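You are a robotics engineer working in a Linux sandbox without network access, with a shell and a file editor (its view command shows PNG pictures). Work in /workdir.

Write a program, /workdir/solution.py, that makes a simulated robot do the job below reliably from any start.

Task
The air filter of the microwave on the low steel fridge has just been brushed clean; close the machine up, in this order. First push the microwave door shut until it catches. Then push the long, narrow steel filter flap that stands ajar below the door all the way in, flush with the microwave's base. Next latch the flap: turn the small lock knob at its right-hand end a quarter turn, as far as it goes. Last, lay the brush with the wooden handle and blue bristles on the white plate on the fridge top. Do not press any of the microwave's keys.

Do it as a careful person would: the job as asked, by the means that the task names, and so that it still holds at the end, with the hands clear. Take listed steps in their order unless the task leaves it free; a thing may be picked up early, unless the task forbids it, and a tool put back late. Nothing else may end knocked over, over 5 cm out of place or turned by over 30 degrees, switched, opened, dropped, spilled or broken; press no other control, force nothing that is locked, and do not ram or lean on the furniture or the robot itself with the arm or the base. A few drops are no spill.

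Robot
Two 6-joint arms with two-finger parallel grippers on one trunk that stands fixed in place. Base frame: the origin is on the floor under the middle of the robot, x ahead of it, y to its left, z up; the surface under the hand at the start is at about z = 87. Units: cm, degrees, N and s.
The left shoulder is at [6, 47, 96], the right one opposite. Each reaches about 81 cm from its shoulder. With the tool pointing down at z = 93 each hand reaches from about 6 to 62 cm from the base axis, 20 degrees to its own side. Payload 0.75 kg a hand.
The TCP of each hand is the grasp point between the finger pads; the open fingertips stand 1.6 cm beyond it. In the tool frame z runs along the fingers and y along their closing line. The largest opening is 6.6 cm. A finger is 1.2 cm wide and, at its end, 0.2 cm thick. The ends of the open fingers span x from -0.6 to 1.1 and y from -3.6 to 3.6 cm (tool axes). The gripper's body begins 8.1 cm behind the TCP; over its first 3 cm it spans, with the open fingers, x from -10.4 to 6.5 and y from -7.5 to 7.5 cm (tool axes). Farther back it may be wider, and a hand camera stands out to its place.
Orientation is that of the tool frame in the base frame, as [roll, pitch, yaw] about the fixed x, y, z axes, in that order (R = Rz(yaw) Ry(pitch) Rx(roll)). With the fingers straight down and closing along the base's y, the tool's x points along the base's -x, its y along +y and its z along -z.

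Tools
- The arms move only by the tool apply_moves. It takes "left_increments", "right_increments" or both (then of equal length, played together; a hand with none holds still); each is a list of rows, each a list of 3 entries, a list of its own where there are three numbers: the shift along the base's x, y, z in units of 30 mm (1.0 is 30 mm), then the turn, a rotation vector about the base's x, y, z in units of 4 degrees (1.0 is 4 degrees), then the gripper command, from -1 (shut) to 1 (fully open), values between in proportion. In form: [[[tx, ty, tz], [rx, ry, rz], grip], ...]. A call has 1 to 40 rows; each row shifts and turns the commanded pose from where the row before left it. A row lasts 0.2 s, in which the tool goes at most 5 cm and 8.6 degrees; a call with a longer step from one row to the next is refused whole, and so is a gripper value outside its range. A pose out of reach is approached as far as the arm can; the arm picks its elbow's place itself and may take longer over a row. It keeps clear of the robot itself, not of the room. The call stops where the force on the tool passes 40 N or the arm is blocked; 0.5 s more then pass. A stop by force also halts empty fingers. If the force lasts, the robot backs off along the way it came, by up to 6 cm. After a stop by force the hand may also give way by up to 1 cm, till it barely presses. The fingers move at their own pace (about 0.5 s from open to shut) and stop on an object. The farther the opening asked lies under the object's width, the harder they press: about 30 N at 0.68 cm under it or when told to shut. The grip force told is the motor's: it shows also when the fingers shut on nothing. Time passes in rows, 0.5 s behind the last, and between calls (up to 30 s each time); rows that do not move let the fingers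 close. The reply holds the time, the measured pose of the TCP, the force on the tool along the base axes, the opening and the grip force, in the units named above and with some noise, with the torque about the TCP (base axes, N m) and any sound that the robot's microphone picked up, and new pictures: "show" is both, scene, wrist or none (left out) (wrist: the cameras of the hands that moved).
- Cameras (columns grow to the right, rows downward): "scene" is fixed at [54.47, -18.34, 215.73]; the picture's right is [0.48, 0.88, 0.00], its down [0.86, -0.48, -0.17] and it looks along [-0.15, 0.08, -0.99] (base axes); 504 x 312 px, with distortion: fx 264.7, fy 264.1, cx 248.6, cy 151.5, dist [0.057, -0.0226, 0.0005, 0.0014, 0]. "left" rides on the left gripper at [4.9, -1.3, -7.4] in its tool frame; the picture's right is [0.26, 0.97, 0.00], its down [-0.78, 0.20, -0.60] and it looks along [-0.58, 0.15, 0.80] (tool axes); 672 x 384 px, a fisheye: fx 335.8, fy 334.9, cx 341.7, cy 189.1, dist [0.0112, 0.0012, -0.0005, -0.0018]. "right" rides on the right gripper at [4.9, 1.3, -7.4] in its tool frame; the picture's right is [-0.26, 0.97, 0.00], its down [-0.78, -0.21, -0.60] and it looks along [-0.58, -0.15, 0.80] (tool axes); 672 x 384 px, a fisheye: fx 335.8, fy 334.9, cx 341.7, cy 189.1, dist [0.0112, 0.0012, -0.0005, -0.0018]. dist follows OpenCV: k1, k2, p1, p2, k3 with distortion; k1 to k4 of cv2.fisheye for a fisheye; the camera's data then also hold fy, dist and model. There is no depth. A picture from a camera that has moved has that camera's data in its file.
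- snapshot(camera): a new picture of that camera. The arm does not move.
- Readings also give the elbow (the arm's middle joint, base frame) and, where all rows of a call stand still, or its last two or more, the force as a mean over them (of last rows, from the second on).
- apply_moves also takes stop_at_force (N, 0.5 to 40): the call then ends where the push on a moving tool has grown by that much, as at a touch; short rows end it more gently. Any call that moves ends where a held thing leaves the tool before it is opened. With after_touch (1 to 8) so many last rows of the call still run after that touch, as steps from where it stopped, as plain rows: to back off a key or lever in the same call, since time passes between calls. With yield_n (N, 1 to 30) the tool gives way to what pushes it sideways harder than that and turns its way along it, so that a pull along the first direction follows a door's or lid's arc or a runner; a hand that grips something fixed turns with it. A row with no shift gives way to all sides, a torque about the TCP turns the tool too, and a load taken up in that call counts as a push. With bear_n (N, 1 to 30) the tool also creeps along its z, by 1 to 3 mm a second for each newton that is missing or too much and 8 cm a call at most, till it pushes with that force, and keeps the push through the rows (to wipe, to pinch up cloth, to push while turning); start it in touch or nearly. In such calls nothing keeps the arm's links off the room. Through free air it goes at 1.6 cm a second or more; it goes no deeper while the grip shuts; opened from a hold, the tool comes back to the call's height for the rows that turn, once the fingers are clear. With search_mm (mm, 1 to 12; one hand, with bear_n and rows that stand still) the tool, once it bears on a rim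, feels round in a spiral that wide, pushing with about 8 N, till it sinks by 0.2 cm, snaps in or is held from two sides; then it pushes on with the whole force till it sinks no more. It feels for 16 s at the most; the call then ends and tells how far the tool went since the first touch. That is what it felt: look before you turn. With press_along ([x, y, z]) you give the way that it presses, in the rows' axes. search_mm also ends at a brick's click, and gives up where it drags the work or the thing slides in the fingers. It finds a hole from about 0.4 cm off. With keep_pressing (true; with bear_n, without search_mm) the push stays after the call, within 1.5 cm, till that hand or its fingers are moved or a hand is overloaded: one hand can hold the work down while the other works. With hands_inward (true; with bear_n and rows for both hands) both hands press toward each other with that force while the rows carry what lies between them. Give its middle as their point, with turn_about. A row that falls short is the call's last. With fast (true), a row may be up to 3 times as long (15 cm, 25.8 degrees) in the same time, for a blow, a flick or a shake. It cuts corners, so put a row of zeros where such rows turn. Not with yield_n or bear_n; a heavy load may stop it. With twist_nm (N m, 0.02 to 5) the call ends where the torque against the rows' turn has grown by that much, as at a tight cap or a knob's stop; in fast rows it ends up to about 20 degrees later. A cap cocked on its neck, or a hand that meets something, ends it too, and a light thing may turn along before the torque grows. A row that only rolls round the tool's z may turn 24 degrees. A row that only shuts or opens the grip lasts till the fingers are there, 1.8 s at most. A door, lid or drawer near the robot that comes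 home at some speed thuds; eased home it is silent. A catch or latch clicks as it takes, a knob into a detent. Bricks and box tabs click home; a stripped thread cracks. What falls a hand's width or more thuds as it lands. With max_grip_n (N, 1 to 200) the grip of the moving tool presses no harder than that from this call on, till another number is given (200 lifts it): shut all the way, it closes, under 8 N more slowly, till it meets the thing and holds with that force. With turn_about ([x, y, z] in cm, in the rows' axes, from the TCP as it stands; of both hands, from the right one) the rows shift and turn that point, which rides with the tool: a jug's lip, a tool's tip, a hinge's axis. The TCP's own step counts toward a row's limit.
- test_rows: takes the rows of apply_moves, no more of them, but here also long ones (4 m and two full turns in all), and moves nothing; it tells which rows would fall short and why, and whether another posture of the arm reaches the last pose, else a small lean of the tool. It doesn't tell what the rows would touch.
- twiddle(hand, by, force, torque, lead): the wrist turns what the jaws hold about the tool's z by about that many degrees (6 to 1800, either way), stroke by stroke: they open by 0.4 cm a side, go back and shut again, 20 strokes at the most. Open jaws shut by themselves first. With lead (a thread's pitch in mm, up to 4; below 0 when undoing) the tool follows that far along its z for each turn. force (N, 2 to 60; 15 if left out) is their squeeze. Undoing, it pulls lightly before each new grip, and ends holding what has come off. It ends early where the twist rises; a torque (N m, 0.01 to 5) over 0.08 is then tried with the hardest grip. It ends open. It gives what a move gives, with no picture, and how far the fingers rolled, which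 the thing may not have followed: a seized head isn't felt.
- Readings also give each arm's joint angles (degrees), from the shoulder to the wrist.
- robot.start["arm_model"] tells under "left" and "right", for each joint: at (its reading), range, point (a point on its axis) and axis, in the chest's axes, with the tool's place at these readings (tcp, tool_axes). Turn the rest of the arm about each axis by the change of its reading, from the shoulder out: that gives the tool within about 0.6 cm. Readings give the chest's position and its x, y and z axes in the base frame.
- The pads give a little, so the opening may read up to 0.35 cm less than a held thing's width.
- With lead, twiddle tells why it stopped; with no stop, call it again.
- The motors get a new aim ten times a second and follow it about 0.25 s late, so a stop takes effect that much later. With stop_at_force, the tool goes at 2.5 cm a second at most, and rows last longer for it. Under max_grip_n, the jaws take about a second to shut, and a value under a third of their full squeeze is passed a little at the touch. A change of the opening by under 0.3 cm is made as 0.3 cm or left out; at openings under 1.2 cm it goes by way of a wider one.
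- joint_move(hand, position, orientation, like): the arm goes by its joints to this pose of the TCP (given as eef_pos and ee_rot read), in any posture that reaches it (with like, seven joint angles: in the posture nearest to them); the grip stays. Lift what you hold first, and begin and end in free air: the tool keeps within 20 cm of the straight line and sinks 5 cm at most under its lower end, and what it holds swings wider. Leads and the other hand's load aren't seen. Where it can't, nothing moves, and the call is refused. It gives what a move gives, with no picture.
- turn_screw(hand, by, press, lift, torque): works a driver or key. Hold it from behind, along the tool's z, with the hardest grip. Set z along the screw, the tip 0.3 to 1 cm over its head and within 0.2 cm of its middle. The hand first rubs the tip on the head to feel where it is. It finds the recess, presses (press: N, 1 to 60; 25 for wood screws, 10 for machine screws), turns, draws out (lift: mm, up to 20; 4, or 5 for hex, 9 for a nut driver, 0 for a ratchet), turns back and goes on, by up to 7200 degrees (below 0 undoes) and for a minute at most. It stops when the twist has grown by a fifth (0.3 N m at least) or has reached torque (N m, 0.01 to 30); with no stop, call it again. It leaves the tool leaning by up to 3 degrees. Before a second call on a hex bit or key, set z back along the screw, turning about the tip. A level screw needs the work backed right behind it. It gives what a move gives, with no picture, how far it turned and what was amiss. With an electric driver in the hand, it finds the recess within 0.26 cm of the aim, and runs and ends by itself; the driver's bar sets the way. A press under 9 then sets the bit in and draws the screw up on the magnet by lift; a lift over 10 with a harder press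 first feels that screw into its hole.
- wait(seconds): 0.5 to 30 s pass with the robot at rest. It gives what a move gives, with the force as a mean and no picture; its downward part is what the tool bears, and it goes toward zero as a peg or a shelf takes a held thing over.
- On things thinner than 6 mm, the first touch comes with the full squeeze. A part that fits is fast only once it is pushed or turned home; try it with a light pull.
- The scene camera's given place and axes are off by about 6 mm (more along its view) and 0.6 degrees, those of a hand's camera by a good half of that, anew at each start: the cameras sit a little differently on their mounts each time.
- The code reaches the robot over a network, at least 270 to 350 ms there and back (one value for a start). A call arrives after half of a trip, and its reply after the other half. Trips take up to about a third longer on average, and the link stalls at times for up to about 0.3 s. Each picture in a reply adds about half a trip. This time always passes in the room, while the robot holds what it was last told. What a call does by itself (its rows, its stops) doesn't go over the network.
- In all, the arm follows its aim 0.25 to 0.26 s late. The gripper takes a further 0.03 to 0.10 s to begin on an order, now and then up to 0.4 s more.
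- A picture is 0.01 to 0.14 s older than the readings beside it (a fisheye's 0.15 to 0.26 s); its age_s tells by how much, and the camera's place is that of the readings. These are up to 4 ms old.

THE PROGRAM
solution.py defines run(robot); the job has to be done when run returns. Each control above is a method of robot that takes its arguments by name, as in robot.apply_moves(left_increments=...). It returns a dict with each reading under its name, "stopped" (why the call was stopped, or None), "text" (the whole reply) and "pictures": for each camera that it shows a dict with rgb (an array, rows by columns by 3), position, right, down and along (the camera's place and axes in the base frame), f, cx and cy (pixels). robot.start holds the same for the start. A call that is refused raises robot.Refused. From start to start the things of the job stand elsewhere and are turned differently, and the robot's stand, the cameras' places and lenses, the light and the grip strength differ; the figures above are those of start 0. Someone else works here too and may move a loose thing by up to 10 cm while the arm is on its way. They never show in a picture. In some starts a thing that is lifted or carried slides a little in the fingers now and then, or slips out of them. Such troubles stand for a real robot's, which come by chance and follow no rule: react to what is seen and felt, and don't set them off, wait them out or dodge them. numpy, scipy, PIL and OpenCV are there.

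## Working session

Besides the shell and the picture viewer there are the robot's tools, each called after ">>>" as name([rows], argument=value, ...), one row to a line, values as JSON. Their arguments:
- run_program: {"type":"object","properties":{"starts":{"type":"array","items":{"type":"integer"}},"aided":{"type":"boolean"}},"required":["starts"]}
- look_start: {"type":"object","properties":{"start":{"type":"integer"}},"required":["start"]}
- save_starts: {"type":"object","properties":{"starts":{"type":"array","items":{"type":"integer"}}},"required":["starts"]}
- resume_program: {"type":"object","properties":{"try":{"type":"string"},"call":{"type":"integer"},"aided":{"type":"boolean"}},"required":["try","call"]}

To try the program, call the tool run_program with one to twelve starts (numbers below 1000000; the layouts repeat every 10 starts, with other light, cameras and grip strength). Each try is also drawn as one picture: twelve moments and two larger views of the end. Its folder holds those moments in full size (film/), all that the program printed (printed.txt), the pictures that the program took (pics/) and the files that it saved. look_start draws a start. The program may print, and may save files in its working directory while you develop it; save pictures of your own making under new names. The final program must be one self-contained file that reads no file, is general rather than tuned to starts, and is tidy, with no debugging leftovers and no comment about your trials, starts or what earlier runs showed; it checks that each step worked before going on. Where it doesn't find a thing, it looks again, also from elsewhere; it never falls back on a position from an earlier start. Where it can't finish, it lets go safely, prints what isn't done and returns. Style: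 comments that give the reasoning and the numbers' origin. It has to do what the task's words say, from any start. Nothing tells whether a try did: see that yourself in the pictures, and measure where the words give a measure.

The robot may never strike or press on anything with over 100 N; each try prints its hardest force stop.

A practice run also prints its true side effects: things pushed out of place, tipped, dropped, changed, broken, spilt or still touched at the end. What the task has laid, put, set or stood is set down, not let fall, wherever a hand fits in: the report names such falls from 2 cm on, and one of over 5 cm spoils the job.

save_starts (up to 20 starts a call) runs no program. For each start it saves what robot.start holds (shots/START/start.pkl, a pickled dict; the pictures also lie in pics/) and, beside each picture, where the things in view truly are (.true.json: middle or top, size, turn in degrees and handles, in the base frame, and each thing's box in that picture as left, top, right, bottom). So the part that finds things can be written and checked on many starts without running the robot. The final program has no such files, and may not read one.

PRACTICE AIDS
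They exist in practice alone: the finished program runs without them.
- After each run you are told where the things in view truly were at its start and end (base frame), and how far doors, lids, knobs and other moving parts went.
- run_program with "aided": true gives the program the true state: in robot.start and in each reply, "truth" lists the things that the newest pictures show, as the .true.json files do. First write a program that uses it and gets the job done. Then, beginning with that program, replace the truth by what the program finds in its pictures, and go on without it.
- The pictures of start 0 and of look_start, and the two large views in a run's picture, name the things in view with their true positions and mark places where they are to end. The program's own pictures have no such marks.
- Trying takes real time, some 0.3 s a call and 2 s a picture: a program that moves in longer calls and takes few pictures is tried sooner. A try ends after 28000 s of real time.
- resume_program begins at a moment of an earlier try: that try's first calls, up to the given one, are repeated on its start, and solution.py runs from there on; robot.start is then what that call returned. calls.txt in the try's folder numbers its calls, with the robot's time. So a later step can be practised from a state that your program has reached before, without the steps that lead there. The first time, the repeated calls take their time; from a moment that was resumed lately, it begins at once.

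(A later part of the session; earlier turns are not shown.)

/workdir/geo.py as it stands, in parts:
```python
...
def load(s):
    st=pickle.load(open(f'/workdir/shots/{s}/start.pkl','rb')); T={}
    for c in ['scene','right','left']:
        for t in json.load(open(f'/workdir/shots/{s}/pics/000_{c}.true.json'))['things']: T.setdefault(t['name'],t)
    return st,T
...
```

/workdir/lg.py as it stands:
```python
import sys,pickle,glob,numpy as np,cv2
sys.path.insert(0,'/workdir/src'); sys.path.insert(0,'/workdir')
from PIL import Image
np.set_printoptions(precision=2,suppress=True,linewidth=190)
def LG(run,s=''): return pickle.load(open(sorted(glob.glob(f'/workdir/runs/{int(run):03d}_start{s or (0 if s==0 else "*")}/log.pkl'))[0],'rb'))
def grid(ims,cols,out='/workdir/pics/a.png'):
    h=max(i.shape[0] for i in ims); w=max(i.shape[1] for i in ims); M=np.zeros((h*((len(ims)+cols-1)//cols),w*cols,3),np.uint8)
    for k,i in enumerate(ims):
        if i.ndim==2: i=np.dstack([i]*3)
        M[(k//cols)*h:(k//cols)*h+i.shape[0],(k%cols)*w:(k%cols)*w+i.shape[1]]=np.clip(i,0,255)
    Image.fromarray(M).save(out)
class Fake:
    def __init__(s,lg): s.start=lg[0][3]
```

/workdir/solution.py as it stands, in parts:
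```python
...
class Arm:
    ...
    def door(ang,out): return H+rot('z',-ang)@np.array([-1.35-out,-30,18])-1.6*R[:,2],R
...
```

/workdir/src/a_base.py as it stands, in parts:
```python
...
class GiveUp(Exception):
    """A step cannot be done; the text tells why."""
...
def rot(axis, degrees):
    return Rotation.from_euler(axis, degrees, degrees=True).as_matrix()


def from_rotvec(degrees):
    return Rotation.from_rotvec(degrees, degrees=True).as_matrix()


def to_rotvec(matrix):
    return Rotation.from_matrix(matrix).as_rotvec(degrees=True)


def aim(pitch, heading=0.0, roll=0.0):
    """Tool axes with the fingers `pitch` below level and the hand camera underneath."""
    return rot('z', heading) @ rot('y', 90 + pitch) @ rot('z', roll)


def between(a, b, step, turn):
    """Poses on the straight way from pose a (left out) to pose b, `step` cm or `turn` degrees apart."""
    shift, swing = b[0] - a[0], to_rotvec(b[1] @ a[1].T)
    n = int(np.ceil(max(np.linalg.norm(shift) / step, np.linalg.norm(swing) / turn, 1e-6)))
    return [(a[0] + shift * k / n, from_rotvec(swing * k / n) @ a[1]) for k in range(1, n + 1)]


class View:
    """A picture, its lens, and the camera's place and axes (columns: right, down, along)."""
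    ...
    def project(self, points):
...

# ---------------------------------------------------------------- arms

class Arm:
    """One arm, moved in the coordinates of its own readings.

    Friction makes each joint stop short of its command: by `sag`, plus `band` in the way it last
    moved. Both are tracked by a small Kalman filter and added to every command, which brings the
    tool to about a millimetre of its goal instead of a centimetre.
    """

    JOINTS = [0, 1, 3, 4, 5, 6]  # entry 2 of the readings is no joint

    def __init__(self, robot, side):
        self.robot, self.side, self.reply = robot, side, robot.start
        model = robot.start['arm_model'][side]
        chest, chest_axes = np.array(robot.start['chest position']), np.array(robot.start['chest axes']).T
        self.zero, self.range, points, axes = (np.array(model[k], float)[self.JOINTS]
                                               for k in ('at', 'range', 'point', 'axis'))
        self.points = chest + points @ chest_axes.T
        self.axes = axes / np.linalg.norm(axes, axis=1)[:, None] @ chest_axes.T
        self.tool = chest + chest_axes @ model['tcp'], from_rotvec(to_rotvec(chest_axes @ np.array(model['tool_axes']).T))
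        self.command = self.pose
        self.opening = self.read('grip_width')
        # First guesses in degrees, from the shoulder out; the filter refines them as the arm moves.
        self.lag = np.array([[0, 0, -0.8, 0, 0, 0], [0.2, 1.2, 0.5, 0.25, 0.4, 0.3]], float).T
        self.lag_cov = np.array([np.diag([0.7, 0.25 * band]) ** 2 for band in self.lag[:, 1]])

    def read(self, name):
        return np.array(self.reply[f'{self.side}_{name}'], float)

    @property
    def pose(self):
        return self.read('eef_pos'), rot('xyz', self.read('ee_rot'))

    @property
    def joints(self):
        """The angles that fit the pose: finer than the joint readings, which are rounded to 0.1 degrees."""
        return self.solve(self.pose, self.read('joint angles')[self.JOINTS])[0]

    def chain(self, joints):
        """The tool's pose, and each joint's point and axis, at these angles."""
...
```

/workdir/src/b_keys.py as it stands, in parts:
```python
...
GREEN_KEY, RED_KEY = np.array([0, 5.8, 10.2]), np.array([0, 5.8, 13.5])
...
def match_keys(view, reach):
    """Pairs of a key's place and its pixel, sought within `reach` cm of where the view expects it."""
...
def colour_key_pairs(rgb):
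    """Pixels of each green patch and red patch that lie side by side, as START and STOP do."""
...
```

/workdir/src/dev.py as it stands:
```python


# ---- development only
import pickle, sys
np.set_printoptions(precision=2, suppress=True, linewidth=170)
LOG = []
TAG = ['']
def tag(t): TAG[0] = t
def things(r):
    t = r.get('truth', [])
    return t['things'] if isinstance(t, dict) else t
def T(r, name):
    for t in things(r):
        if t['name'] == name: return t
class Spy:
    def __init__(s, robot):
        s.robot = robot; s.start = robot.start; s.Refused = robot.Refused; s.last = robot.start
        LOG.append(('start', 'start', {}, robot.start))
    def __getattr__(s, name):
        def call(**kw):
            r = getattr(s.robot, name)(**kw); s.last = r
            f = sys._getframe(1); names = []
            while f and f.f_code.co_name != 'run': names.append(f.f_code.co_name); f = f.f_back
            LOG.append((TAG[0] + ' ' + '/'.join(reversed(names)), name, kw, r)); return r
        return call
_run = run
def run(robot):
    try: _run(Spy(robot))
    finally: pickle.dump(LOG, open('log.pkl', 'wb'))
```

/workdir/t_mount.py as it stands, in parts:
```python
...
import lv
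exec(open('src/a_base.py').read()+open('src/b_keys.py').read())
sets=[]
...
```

View /workdir/pics/a.png

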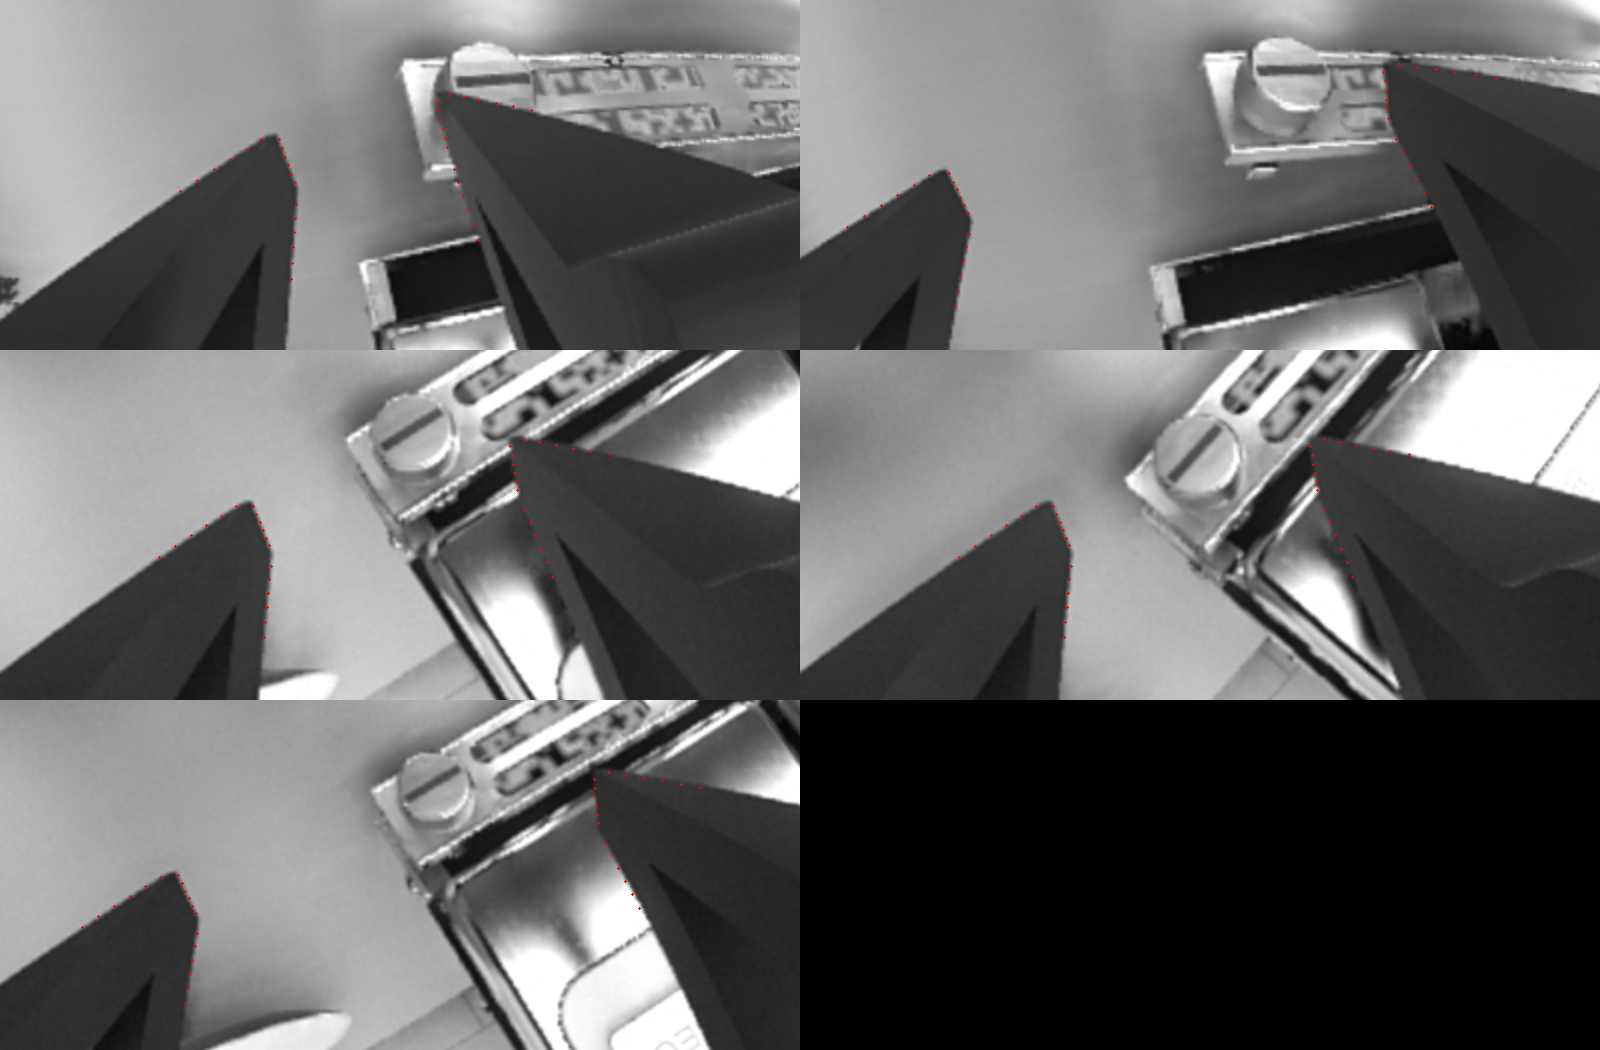

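```bash
cd /workdir/src && python3 - <<'E'
s=open('a_base.py').read()
i=s.index('# ---------------------------------------------------------------- arms')
s=s[:i]+'''# ---------------------------------------------------------------- arms

class Arm:
    """One arm, moved in the coordinates of its own readings.

    Friction gives each joint play: it stands still until its command is PLAY ahead of it. Taking
    that up at every reversal brings the tool to a millimetre or two of its goal, not a centimetre.
    """

    JOINTS = [0, 1, 3, 4, 5, 6]  # entry 2 of the readings is no joint
    # Degrees, from the shoulder out; a little under what the joints show, so that corrections converge.
    PLAY = np.array([0.15, 0.9, 0.42, 0.15, 0.25, 0.15])

    def __init__(self, robot, side):
        self.robot, self.side, self.reply = robot, side, robot.start
        model = robot.start['arm_model'][side]
        chest, chest_axes = np.array(robot.start['chest position']), np.array(robot.start['chest axes']).T
        self.zero, self.range, points, axes = (np.array(model[k], float)[self.JOINTS]
                                               for k in ('at', 'range', 'point', 'axis'))
        self.points = chest + points @ chest_axes.T
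        self.axes = axes / np.linalg.norm(axes, axis=1)[:, None] @ chest_axes.T
        self.tool = (chest + chest_axes @ model['tcp'],
                     from_rotvec(to_rotvec(chest_axes @ np.array(model['tool_axes']).T)))
        self.opening = 6.6
        self.lead = np.zeros(6)  # how far each joint's command is ahead of the joint
        self.heard = ''

    def read(self, name):
        return np.array(self.reply[f'{self.side}_{name}'], float)

    @property
    def pose(self):
        return self.read('eef_pos'), rot('xyz', self.read('ee_rot'))

    @property
    def joints(self):
        """The angles that fit the pose: finer than the joint readings, which are rounded to 0.1 degrees."""
        return self.solve(self.pose, self.read('joint angles')[self.JOINTS])[0]

    def chain(self, joints):
        """The tool's pose, and each joint's point and axis, at these angles."""
        turn, shift, points, axes = np.eye(3), np.zeros(3), [], []
        for point, axis, angle in zip(self.points, self.axes, joints - self.zero):
            points.append(turn @ point + shift)
            axes.append(turn @ axis)
            turn = turn @ from_rotvec(axis * angle)
            shift = points[-1] - turn @ point
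        return (turn @ self.tool[0] + shift, turn @ self.tool[1]), np.array(points), np.array(axes)

    def solve(self, pose, near):
        """Joint angles for a pose by damped Newton steps, and whether they reach it."""
        joints = near
        for _ in range(30):
            (place, turn), points, axes = self.chain(joints)
            miss = np.r_[pose[0] - place, 0.3 * to_rotvec(pose[1] @ turn.T)]
            if np.linalg.norm(miss) < 0.002:
                break
            slope = np.c_[np.radians(np.cross(axes, place - points)), 0.3 * axes].T
            step = np.linalg.solve(slope.T @ slope + 1e-4 * np.eye(6), slope.T @ miss)
            joints = np.clip(joints + step / max(1, np.abs(step).max() / 15), *(self.range + [3, -3]).T)
        return joints, np.linalg.norm(miss) < 0.05

    def route(self, goals, step=3.0):
        """Joint angles along straight lines through the poses, or None where the arm should not go."""
        last, route = self.pose, [self.joints]
        for goal in goals:
            for pose in between(last, goal, step, 7.0):
                joints, reached = self.solve(pose, route[-1])
                # No camera sees the room beside the shoulder, so the elbow stays within 7 cm of it on
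                # that side. With the wrist nearly straight, small moves make its joints spin.
                elbow_out = abs(self.chain(joints)[1][2, 1]) - abs(self.points[1, 1])
                if not reached or elbow_out > 7 or joints[4] < 12:
                    return None
                route.append(joints)
            last = goal
        return route

    def move(self, *goals, opening=None, step=3.0, rest=0, touching=False, **options):
        """Go through the poses, `step` cm a row, then stand for `rest` rows; tell if nothing stopped it."""
        route = self.route(goals, step)
        if route is None:
            raise GiveUp(f'the {self.side} arm cannot get to {np.round(goals[-1][0])}')
        joints, lead = route[0], self.lead
        path = [self.chain(joints + lead)[0]]
        for ahead in route[1:]:
            moving = np.abs(ahead - joints) > 0.04
            lead = np.where(moving, np.sign(ahead - joints) * self.PLAY, lead if touching else np.clip(lead, -self.PLAY, self.PLAY))
            joints = np.where(moving, ahead, joints)
            path += between(path[-1], self.chain(joints + lead)[0], 4.5, 8.0)
        self.opening = self.opening if opening is None else opening
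        grip = float(np.clip(self.opening / 3.3 - 1, -1, 1))
        rows = [[((b[0] - a[0]) / 3).tolist(), (to_rotvec(b[1] @ a[1].T) / 4).tolist(), grip]
                for a, b in zip(path, path[1:] + path[-1:] * rest)]
        for k in range(0, len(rows), 40):
            self.reply = self.robot.apply_moves(**{f'{self.side}_increments': rows[k:k + 40]}, **options)
            self.heard += str(self.reply.get('heard', ''))
            if self.reply['stopped']:
                self.lead = np.zeros(6)  # a stop makes the measured pose the commanded one
                return False
        # In free air a joint that was moved rests at the edge of its play; against a thing it falls behind.
        self.lead = lead + joints - self.joints
        if not touching:
            moved = np.abs(self.joints - route[0]) > 0.15
            self.lead = np.where(moved & (np.abs(joints - route[0]) > 0.04), lead, np.clip(self.lead, -self.PLAY, self.PLAY))
        return True
'''
open('a_base.py','w').write(s)
E
cat > c_hand.py <<'E'


# ---------------------------------------------------------------- the seeing hand

def finger_outline():
    """Points on the silhouette of the open fingers' last 1.5 cm, in the tool frame (measured)."""
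    lines = []
    for side in (-1, 1):
        low, high = np.array([0.86, 3.3 * side, 1.6]), np.array([-0.19, 3.3 * side, 1.6])
        lines += [np.linspace(low, high, 8)[1:-1],
                  np.linspace(high, high + [-0.5, 0.14 * side, -1.5], 7)[1:],
                  np.linspace(low, low + [0.18, 1.06 * side, -1.5], 7)[1:]]
    return np.vstack(lines)


class Hand:
    """The right arm with its camera, moved in the machine's frame.

    The readings are off by over a centimetre and some degrees, but by nearly the same from one pose
    to the next. `state` holds the machine's origin and yaw in the readings' frame and the tool's
    tilt against its reading. Each picture of the keypad renews it; each move loosens it a little.
    """

    def __init__(self, robot):
        self.arm = Arm(robot, 'right')
        camera, (place, turn) = View(robot.start['pictures']['right']), self.arm.pose
        self.mount = turn.T @ (camera.place - place), turn.T @ camera.axes
        self.mount_shift = np.zeros(3)
        self.brightest = camera.rgb.max(2)
        self.picture = self.state = self.cov = self.fixed_at = None

    def to_machine(self, pose, state=None):
        state = self.state if state is None else state
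        back = rot('z', -state[3])
        return back @ (pose[0] - state[:3]), back @ from_rotvec(state[4:]) @ pose[1]

    def to_base(self, pose):
        return self.state[:3] + rot('z', self.state[3]) @ pose[0], rot('z', self.state[3]) @ pose[1]

    def to_reading(self, pose):
        place, turn = self.to_base(pose)
        return place, from_rotvec(-self.state[4:]) @ turn

    @property
    def pose(self):
        return self.to_machine(self.arm.pose)

    def view(self, state=None):
        place, turn = self.to_machine(self.arm.pose, state)
        return View(self.picture, place + turn @ (self.mount[0] + self.mount_shift), turn @ self.mount[1])

    def can_go(self, *goals):
        return self.arm.route([self.to_reading(goal) for goal in goals]) is not None

    def move(self, *goals, **options):
        return self.arm.move(*[self.to_reading(goal) for goal in goals], **options)

    def go(self, *goals, within=0.5, **options):
        """Move through free air and correct what is left at the end. The joints creep for a second."""
        for _ in range(5):
            if not self.move(*goals, rest=3, **options):
                raise GiveUp('the right arm met something on its way')
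            goals = goals[-1:]
            if np.linalg.norm(self.pose[0] - goals[0][0]) < within:
                break

    def look(self):
        """Take a picture at rest. The black fingers stay in place in it while all else changes, so the
        brightest value of each pixel over many pictures shows their outline."""
        self.arm.move(rest=1, touching=True, show='wrist')
        self.picture = self.arm.reply['pictures']['right']
        if self.arm.read('grip_width') > 6.5:
            self.brightest = np.maximum(self.brightest, np.asarray(self.picture['rgb']).max(2))
        return self.picture

    def find_mount(self):
        """The camera sits some millimetres off its stated place: find by how much from the fingertips."""
        bright = cv2.GaussianBlur(self.brightest, (0, 0), 1.0)
        dark = (bright < 0.6 * np.median(bright)).astype(np.uint8)
        distance = cv2.distanceTransform(1 - dark, cv2.DIST_L2, 5) - cv2.distanceTransform(dark, cv2.DIST_L2, 5)
        view, outline = View(self.picture, *self.mount), finger_outline()
        misses = lambda shift: map_coordinates(distance, view.project(outline - shift).T[::-1], order=1, mode='nearest')
        guesses = np.mgrid[-0.8:0.81:0.2, -0.8:0.81:0.2, -0.8:0.81:0.2].reshape(3, -1).T
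        guess = min(guesses, key=lambda shift: np.minimum(np.abs(misses(shift)), 6).sum())
        fit = least_squares(misses, guess, loss='cauchy')
        if np.percentile(np.abs(fit.fun), 80) > 1.5:
            return False
        if self.state is not None:  # the camera stays where the keypad showed it to be
            self.state[:3] += from_rotvec(self.state[4:]) @ self.arm.pose[1] @ (fit.x - self.mount_shift)
        self.mount_shift = fit.x
        return True

    def loosened(self):
        """The state's covariance after the moves since the last fix: 2 % of the way and of the swing."""
        way = np.linalg.norm(self.arm.pose[0] - self.fixed_at[0])
        swing = np.linalg.norm(to_rotvec(self.arm.pose[1] @ self.fixed_at[1].T))
        return self.cov + np.diag([0.05 + 0.02 * way + 0.003 * swing] * 3 + [0] + [0.2 + 0.03 * way + 0.02 * swing] * 3) ** 2

    def fit(self, pairs, noise, state, cov):
        """The state and covariance that agree best with an earlier belief and with (point, pixel) pairs."""
        points, pixels = (np.array(column, float) for column in zip(*pairs))
        weight = np.linalg.cholesky(np.linalg.inv(cov)).T
        fit = least_squares(lambda change: np.r_[(self.view(state + change).project(points) - pixels).ravel() / noise,
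                                                 weight @ change], np.zeros(7), loss='soft_l1', f_scale=3)
        return state + fit.x, np.linalg.inv(fit.jac.T @ fit.jac), np.median(np.abs(fit.fun[:-7])) * noise

    def fit_keys(self, guess, state, cov, least):
        """Match the keys ever more narrowly from a guess on, and keep the result if enough of them agree."""
        for reach in (0.9, 0.9, 0.4, 0.3):
            pairs = match_keys(self.view(guess), reach)
            if len(pairs) < 4:
                return False
            guess, new_cov, miss = self.fit(pairs, 0.2, state, cov)
        if len(pairs) < least or miss > 0.4:
            return False
        self.state, self.cov, self.fixed_at = guess, new_cov, self.arm.pose
        return True

    def find_keypad(self):
        """Find the machine afresh. The rows of keys look alike, so START and STOP lead the way."""
        for green, red in colour_key_pairs(self.view_as_read().rgb):
            camera = self.view_as_read()
            rays = camera.rays([green, red])
            # The two keys lie one above the other, which gives their distance.
            climb = rays[:, 2] / np.hypot(rays[:, 0], rays[:, 1])
            level_distance = (RED_KEY - GREEN_KEY)[2] / (climb[1] - climb[0] + 1e-9)
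            if 5 < level_distance < 80:
                origin = camera.place + rays[0] / np.hypot(*rays[0, :2]) * level_distance - GREEN_KEY
                state, cov = np.r_[origin, 0, 0, 0, 0], np.diag([10, 10, 10, 6, 3, 3, 3]) ** 2.0
                guess = self.fit([(GREEN_KEY, green), (RED_KEY, red)], 0.5, state, cov)[0]
                if self.fit_keys(guess, state, cov, 10):
                    return True
        return False

    def view_as_read(self):
        return View(self.picture)

    def sight_keypad(self, least=6):
        """Look, and renew the state from the keys in view."""
        self.look()
        state, cov = self.state, self.loosened()
        pairs = [pair for pair in colour_key_pairs(self.view().rgb)
                 if np.linalg.norm(pair[0] - self.view().project(GREEN_KEY)) < 80]
        guesses = [self.fit([(GREEN_KEY, green), (RED_KEY, red)], 3.0, state, cov)[0] for green, red in pairs]
        return any(self.fit_keys(guess, state, cov, least) for guess in guesses + [state])
E
cat > d_door.py <<'E'


# ---------------------------------------------------------------- finding the machine

def holding(point, place, turn):
    """The tool pose that puts a point of the tool at a place."""
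    return np.asarray(place, float) - turn @ point, turn


def find_machine(hand):
    """Find the keypad from near where the hand starts, then measure it and the camera's mount from close by."""
    for place, pitch, heading in (([28, -17, 111], 48, 12), ([28, -20, 113], 55, 30), ([27, -14, 108], 42, 0),
                                  ([28, -17, 115], 52, -20), ([29, -22, 116], 62, 50)):
        pose = np.array(place, float), aim(pitch, heading)
        if hand.arm.route([pose]) and hand.arm.move(pose, rest=3):
            hand.look()
            if hand.find_keypad():
                return
    raise GiveUp("the microwave's keypad is not in sight")


# ---------------------------------------------------------------- the door

DOOR_HINGE = np.array([1.15, 52.1, 0])


def on_door(angle):
    """A place on the door's face, 30 cm from the hinge (the handle is at 40) and at half its height."""
    return DOOR_HINGE + rot('z', -angle) @ [-1.35, -30, 17]


def shut_door(robot, hand):
    """Push the door along its arc with the left fingertips, ever slower, until its catch clicks."""
    left = Arm(robot, 'left')
    # At this pitch the box on top of the gripper stays 4 cm behind the fingertips.
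    push = lambda angle: hand.to_base(holding([0.3, 0, 1.6], on_door(angle), aim(30, -10)))
    place, turn = left.pose
    drawn_back = np.r_[min(place[0], push(33)[0][0] - 4), place[1:]], turn
    if not left.move(drawn_back, push(33), opening=0.3):
        raise GiveUp('the left arm met something on its way to the door')
    left.heard = ''
    left.move(*[push(angle) for angle in (25, 18, 12, 8)], step=1.5, touching=True)
    # The two arms' readings may differ by 3 cm, that is 6 degrees of the door. Each step is 0.8 cm.
    for angle in np.arange(6.5, -8, -1.5):
        if 'click' in left.heard or not left.move(push(angle), step=1.0, touching=True):
            break
        if left.read('force')[0] < -30:
            break
    caught = 'click' in left.heard
    rest = np.array([25, left.points[1, 1] - 5, push(0)[0][2] + 10]), aim(70)
    left.move(push(22), rest)
    if not caught:
        raise GiveUp('the door did not catch')
E
cat > x2.py <<'E'


FLAP_HINGE = np.array([2.6, 51.3, 0])
def on_flap(angle, along, z, out=0.0):
    return FLAP_HINGE + rot('z', -angle) @ [-0.23 - out, -along, z]
def st(h,t):
    r=h.arm.reply
    print(t,'state',h.state,'sd',np.sqrt(np.diag(h.cov)),'tcp',h.pose[0],'F',r['right_force'],[(t['name'][-4:],t['now']) for t in things(r) if 'now' in t and 'key' not in t['name']])
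    LOG[-1][3]['dev']=dict(state=h.state.copy(),shift=h.mount_shift.copy(),tag=t,cov=h.cov.copy())
def run(robot):
    h=Hand(robot); find_machine(h); st(h,'found')
    h.go((np.array([-11.,-3,15]),aim(38,12))); print(h.sight_keypad(),h.find_mount(),h.mount_shift); st(h,'close')
    shut_door(robot,h)
    R=aim(26,0,-28); tip=np.array([-.19,3.3,1.6])
    P=lambda a,z,out=0:holding(tip,on_flap(a,48.6,z,out),R)
    h.go(holding(tip,on_flap(19,48.6,7),aim(35,0,-28)),P(19,2.5),within=.3); print(h.sight_keypad(),h.find_mount(),h.mount_shift); st(h,'pre')
    h.go(P(18,1.0),within=.2); print(h.sight_keypad()); st(h,'low')
    h.move(P(12,1.0),P(8,1.0),step=1.2,rest=3); print(h.sight_keypad()); st(h,'8')
    h.move(P(5,.5),step=1.2,rest=3); print(h.sight_keypad(4)); st(h,'5')
    h.go(P(2,.3),within=.15); h.look(); st(h,'2')
    for out in (.4,0,-.3,-.6):
        h.move(P(0,.3,out),rest=3,touching=True); h.look(); st(h,'out %g'%out); print('   tip',h.pose[0]+h.pose[1]@tip)
    h.move(P(0,.6,3))
    for d,p,hd in(([-5,2,4.5],37,0),([-7,1,4],34,0),([-6,-3,5],38,25)):
        h.go((np.array(d),aim(p,hd))); print(h.sight_keypad(4),h.find_mount(),h.mount_shift); st(h,'check')
    top=np.array([-.19,0,1.6])
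    for x,z in((-4,1.5),(-1,.3),(.5,0)):
        h.go(holding(top,[x,0,z],aim(31,0,-10)),within=.12); h.look(); st(h,'knob %g'%x); print('   tip',h.pose[0]+h.pose[1]@top)
E
cat a_base.py b_keys.py c_hand.py d_door.py x2.py dev.py > ../solution.py; cd .. ; cat > t_route.py <<'E'
from lg import *
exec(open('solution.py').read().split('# ---- development')[0])
import geo
for s in range(10):
    st,T=geo.load(s); f=Fake([(0,0,0,st)]); a=Arm(f,'right'); l=Arm(f,'left')
    O=np.array(T['microwave door']['pivot'])-[1.15,52.1,-1.6]
    out=[]
    for place, pitch, heading in (([28, -17, 111], 48, 12), ([28, -20, 113], 55, 30), ([27, -14, 108], 42, 0),([28, -17, 115], 52, -20), ([29, -22, 116], 62, 50),(O+[-11.,-3,15],38,12)):
        r=a.route([(np.array(place,float),aim(pitch,heading))]); out.append(r and (round(a.chain(r[-1])[1][2,1]),round(r[-1][4])))
    push=lambda an:holding([.3,0,1.6],O+on_door(an),aim(30,-10)); place,turn=l.pose
    db=np.r_[min(place[0], push(33)[0][0] - 4), place[1:]], turn
    r=l.route([db,push(33),push(0),push(22),(np.array([25,42,116.]),aim(70))])
    print(s,O,l.pose[0],a.pose[0],out,r and max(l.chain(q)[1][2,1] for q in r))
E
python3 t_route.py
```

```text
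0 [ 43.95 -11.    88.6 ] [ 30.01  47.   115.84] [ 29.03 -20.31 116.23] [(-48, 69), (-52, 66), (-43, 76), (-41, 99), (-50, 76), (-43, 52)] None
1 [ 48.85 -11.    88.6 ] [ 30.02  46.99 115.92] [ 30.23 -18.49 116.21] [(-48, 69), (-52, 66), (-43, 76), (-41, 99), (-50, 76), (-42, 46)] None
2 [ 48.85 -11.    88.6 ] [ 30.05  47.03 115.82] [ 29.69 -19.34 116.19] [(-48, 69), (-52, 66), (-43, 76), (-41, 99), (-50, 76), (-42, 46)] None
3 [ 43.85 -11.    88.6 ] [ 29.99  47.   115.87] [ 27.6  -22.23 116.25] [(-48, 69), (-52, 66), (-43, 76), (-41, 99), (-50, 76), (-44, 52)] None
4 [ 48.95 -11.    88.6 ] [ 27.88   8.14 116.08] [ 27.51 -22.35 116.27] [(-48, 69), (-52, 66), (-43, 76), (-41, 99), (-50, 76), (-42, 46)] None
5 [ 53.85 -11.    88.6 ] [ 30.    47.03 116.02] [ 30.52 -18.1  116.22] [(-48, 69), (-52, 66), (-43, 76), (-41, 99), (-50, 76), (-40, 41)] None
6 [ 48.95 -16.    88.6 ] [ 30.06  47.03 115.99] [ 31.02 -28.11 116.26] [(-48, 69), (-52, 66), (-43, 76), (-41, 99), (-50, 76), (-46, 42)] None
7 [ 43.85 -11.    88.6 ] [ 29.99  46.97 115.88] [ 29.32 -19.92 116.25] [(-48, 69), (-52, 66), (-43, 76), (-41, 99), (-50, 76), (-44, 52)] None
8 [ 48.85 -11.    88.6 ] [ 30.02  47.05 115.82] [ 28.61 -20.93 116.19] [(-48, 69), (-52, 66), (-43, 76), (-41, 99), (-50, 76), (-42, 46)] None
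9 [ 43.85 -11.    88.6 ] [ 30.01  46.94 116.04] [ 28.68 -20.84 116.23] [(-48, 69), (-52, 66), (-43, 76), (-41, 99), (-50, 76), (-44, 52)] None
```

```bash
cd /workdir && cat > t_route.py <<'E'
from lg import *
exec(open('solution.py').read().split('# ---- development')[0])
import geo
for s in (0,4,5,6):
    st,T=geo.load(s); f=Fake([(0,0,0,st)]); l=Arm(f,'left')
    O=np.array(T['microwave door']['pivot'])-[1.15,52.1,-1.6]
    for a0,r,z,p,hd in[(33,30,17,30,-10),(30,30,17,33,-5),(30,30,24,33,-5),(30,30,10,33,-5),(30,30,17,33,0),(30,28,24,33,0)]:
        push=lambda an:holding([.3,0,1.6],O+DOOR_HINGE+rot('z',-an)@[-1.35,-r,z],aim(p,hd)); place,turn=l.pose
        db=np.r_[min(place[0], push(a0)[0][0] - 4), place[1:]], turn; last=l.pose; q=l.joints; out=[]
        for g in [db,push(a0),push(0),push(22),(np.array([27,42,116.]),aim(80))]:
            Q=[]
            for pose in between(last,g,3,7): q,ok=l.solve(pose,q); Q.append((l.chain(q)[1][2,1]-47,-q[4],-l.chain(q)[1][2,0]))
            last=g; out.append(np.max(Q,0).round())
        print(s,a0,r,z,p,hd,*out)
E
python3 t_route.py
```

```text
0 33 30 17 30 -10 [  -0. -110.    5.] [ 11. -66.   7.] [ -0. -47.  -6.] [ -3. -49.  -7.] [  7. -60.   3.]
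0 30 30 17 33 -5 [  -0. -110.    4.] [  9. -69.   6.] [ -3. -53.  -7.] [ -4. -55.  -7.] [  7. -65.   3.]
0 30 30 24 33 -5 [  -0. -110.    4.] [  9. -76.   5.] [ -1. -61.  -6.] [ -3. -63.  -7.] [  7. -72.   3.]
0 30 30 10 33 -5 [  -0. -110.    4.] [ 10. -62.   6.] [ -5. -48.  -7.] [ -7. -50.  -8.] [  7. -58.   4.]
0 30 30 17 33 0 [  -0. -110.    4.] [  9. -73.   6.] [ -4. -59.  -7.] [ -5. -61.  -7.] [  7. -69.   3.]
0 30 28 24 33 0 [  -0. -110.    3.] [  8. -78.   5.] [ -2. -64.  -6.] [ -3. -66.  -7.] [  6. -75.   3.]
4 33 30 17 30 -10 [ -17. -123.  -16.] [ -0. -57.  -6.] [ -2. -43.  -7.] [ -4. -44.  -8.] [  6. -53.   3.]
4 30 30 17 33 -5 [ -18. -123.  -16.] [ -3. -61.  -7.] [ -4. -50.  -8.] [ -5. -51.  -8.] [  6. -59.   3.]
4 30 30 24 33 -5 [ -18. -123.  -16.] [ -1. -68.  -6.] [ -3. -58.  -7.] [ -4. -58.  -8.] [  5. -66.   3.]
4 30 30 10 33 -5 [ -18. -123.  -16.] [ -5. -55.  -8.] [ -6. -44.  -9.] [ -8. -45.  -9.] [  6. -52.   3.]
4 30 30 17 33 0 [ -18. -123.  -16.] [ -4. -66.  -7.] [ -5. -55.  -8.] [ -7. -57.  -9.] [  6. -63.   3.]
4 30 28 24 33 0 [ -18. -123.  -16.] [ -1. -71.  -7.] [ -3. -61.  -7.] [ -4. -62.  -8.] [  5. -69.   3.]
5 33 30 17 30 -10 [   0. -109.   -2.] [  5. -50.   1.] [ -3. -40.  -8.] [ -6. -40.  -9.] [  5. -48.   3.]
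5 30 30 17 33 -5 [   0. -109.   -2.] [  4. -55.   0.] [ -5. -47.  -9.] [ -7. -48. -10.] [  5. -54.   3.]
5 30 30 24 33 -5 [   0. -109.   -2.] [  4. -62.  -0.] [ -4. -56.  -9.] [ -6. -56.  -9.] [  5. -61.   3.]
5 30 30 10 33 -5 [   0. -109.   -2.] [  4. -48.   1.] [ -8. -41. -10.] [ -9. -42. -11.] [  5. -47.   3.]
5 30 30 17 33 0 [   0. -109.   -2.] [  4. -60.   0.] [ -7. -53. -10.] [ -8. -53. -10.] [  5. -58.   3.]
5 30 28 24 33 0 [   0. -109.   -2.] [  3. -65.  -0.] [ -5. -59.  -9.] [ -6. -59. -10.] [  4. -64.   3.]
6 33 30 17 30 -10 [  -0. -110.    1.] [  7. -60.   3.] [ -6. -48.  -8.] [ -8. -49.  -9.] [  6. -56.   3.]
6 30 30 17 33 -5 [  -0. -110.   -1.] [  5. -64.   1.] [ -8. -55.  -9.] [ -9. -56. -10.] [  5. -62.   3.]
6 30 30 24 33 -5 [  -0. -110.   -1.] [  5. -71.   1.] [ -7. -63.  -9.] [ -9. -64.  -9.] [  5. -69.   3.]
6 30 30 10 33 -5 [  -0. -110.   -1.] [  5. -57.   2.] [-10. -49. -10.] [-12. -50. -10.] [  6. -55.   3.]
6 30 30 17 33 0 [  -0. -110.   -1.] [  5. -69.   1.] [ -9. -61.  -9.] [-11. -62. -10.] [  5. -66.   3.]
6 30 28 24 33 0 [  -0. -109.   -2.] [  4. -74.   0.] [ -7. -66.  -9.] [ -8. -67.  -9.] [  5. -72.   3.]
```

```bash
cd /workdir/src && python3 - <<'E'
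s=open('d_door.py').read()
a=s.index("    push = lambda"); b=s.index("    left.heard = ''")
s=s[:a]+'''    push = lambda angle: hand.to_base(holding([0.3, 0, 1.6], on_door(angle), aim(32, -7)))
    place, turn = left.pose
    standby = push(30)[0] + [-3, 3, 9], aim(65)
    drawn_back = np.r_[min(place[0] - 4, standby[0][0]), place[1:]], turn
    if not left.move(drawn_back, standby, push(30), opening=0.3):
        raise GiveUp('the left arm met something on its way to the door')
'''+s[b:]
s=s.replace("""    rest = np.array([25, left.points[1, 1] - 5, push(0)[0][2] + 10]), aim(70)
    left.move(push(22), rest)
""","""    left.move(push(22), (standby[0] + [0, 8, 0], aim(75)))
""")
open('d_door.py','w').write(s)
E
cat a_base.py b_keys.py c_hand.py d_door.py x2.py dev.py > ../solution.py; cd ..; cat > t_route.py <<'E'
from lg import *
exec(open('solution.py').read().split('# ---- development')[0])
import geo
for s in (0,4,5,6):
    st,T=geo.load(s); f=Fake([(0,0,0,st)]); l=Arm(f,'left')
    O=np.array(T['microwave door']['pivot'])-[1.15,52.1,-1.6]
    for d in([0,0,0],[-3,3,0]):
        push=lambda an:holding([.3,0,1.6],O+d+on_door(an),aim(32,-7)); place,turn=l.pose
        standby = push(30)[0] + [-3, 3, 9], aim(65); db = np.r_[min(place[0] - 4, standby[0][0]), place[1:]], turn; last=l.pose; q=l.joints; out=[]
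        for g in [db,standby,push(30),push(0),push(22),(standby[0] + [0, 8, 0], aim(75))]:
            Q=[]
            for pose in between(last,g,3,7): q,ok=l.solve(pose,q); Q.append((l.chain(q)[1][2,1]-47,-q[4],-l.chain(q)[1][2,0]))
            last=g; out.append(np.max(Q,0).round())
        print(s,*out)
E
python3 t_route.py
```

```text
0 [  -0. -110.    3.] [  6. -94.   4.] [  0. -67.  -6.] [ -2. -51.  -7.] [ -3. -53.  -7.] [  4. -65.  -3.]
0 [  -0. -110.    6.] [  8. -96.   6.] [  4. -71.  -5.] [  1. -51.  -6.] [ -0. -54.  -6.] [  7. -68.  -2.]
4 [ -15. -120.  -13.] [ -3. -92.  -7.] [ -1. -59.  -6.] [ -3. -47.  -7.] [ -5. -48.  -8.] [  1. -58.  -5.]
4 [ -15. -120.  -13.] [  1. -92.  -5.] [  3. -62.  -5.] [  0. -46.  -6.] [ -1. -48.  -7.] [  4. -60.  -2.]
5 [   0. -110.    2.] [  3. -90.   2.] [ -3. -52.  -8.] [ -5. -44.  -9.] [ -6. -45. -10.] [ -1. -53.  -7.]
5 [   0. -110.    2.] [  3. -89.   2.] [  1. -54.  -6.] [ -2. -43.  -7.] [ -3. -44.  -8.] [  2. -54.  -4.]
6 [  -0. -110.    2.] [  3. -94.   2.] [ -5. -62.  -8.] [ -8. -52.  -9.] [ -9. -53.  -9.] [ -2. -62.  -7.]
6 [  -0. -110.    2.] [  4. -94.   2.] [ -2. -64.  -7.] [ -4. -51.  -7.] [ -6. -53.  -8.] [  1. -63.  -5.]
```

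```bash
cd /workdir/src && python3 - <<'E'
s=open('a_base.py').read()
a=s.index("                # No camera sees"); b=s.index("                    return None\n                route")
s=s[:a]+'''                # The side wall is close to the right shoulder, so that elbow swings out 7 cm at most.
                # With the wrist nearly straight, small moves would make its joints spin.
                near_wall = self.side == 'right' and self.chain(joints)[1][2, 1] < self.points[1, 1] - 7
                if not reached or near_wall or joints[4] < 12:
'''+s[b:]
open('a_base.py','w').write(s)
E
cat a_base.py b_keys.py c_hand.py d_door.py x2.py dev.py > ../solution.py
```

```text
(no output)
```

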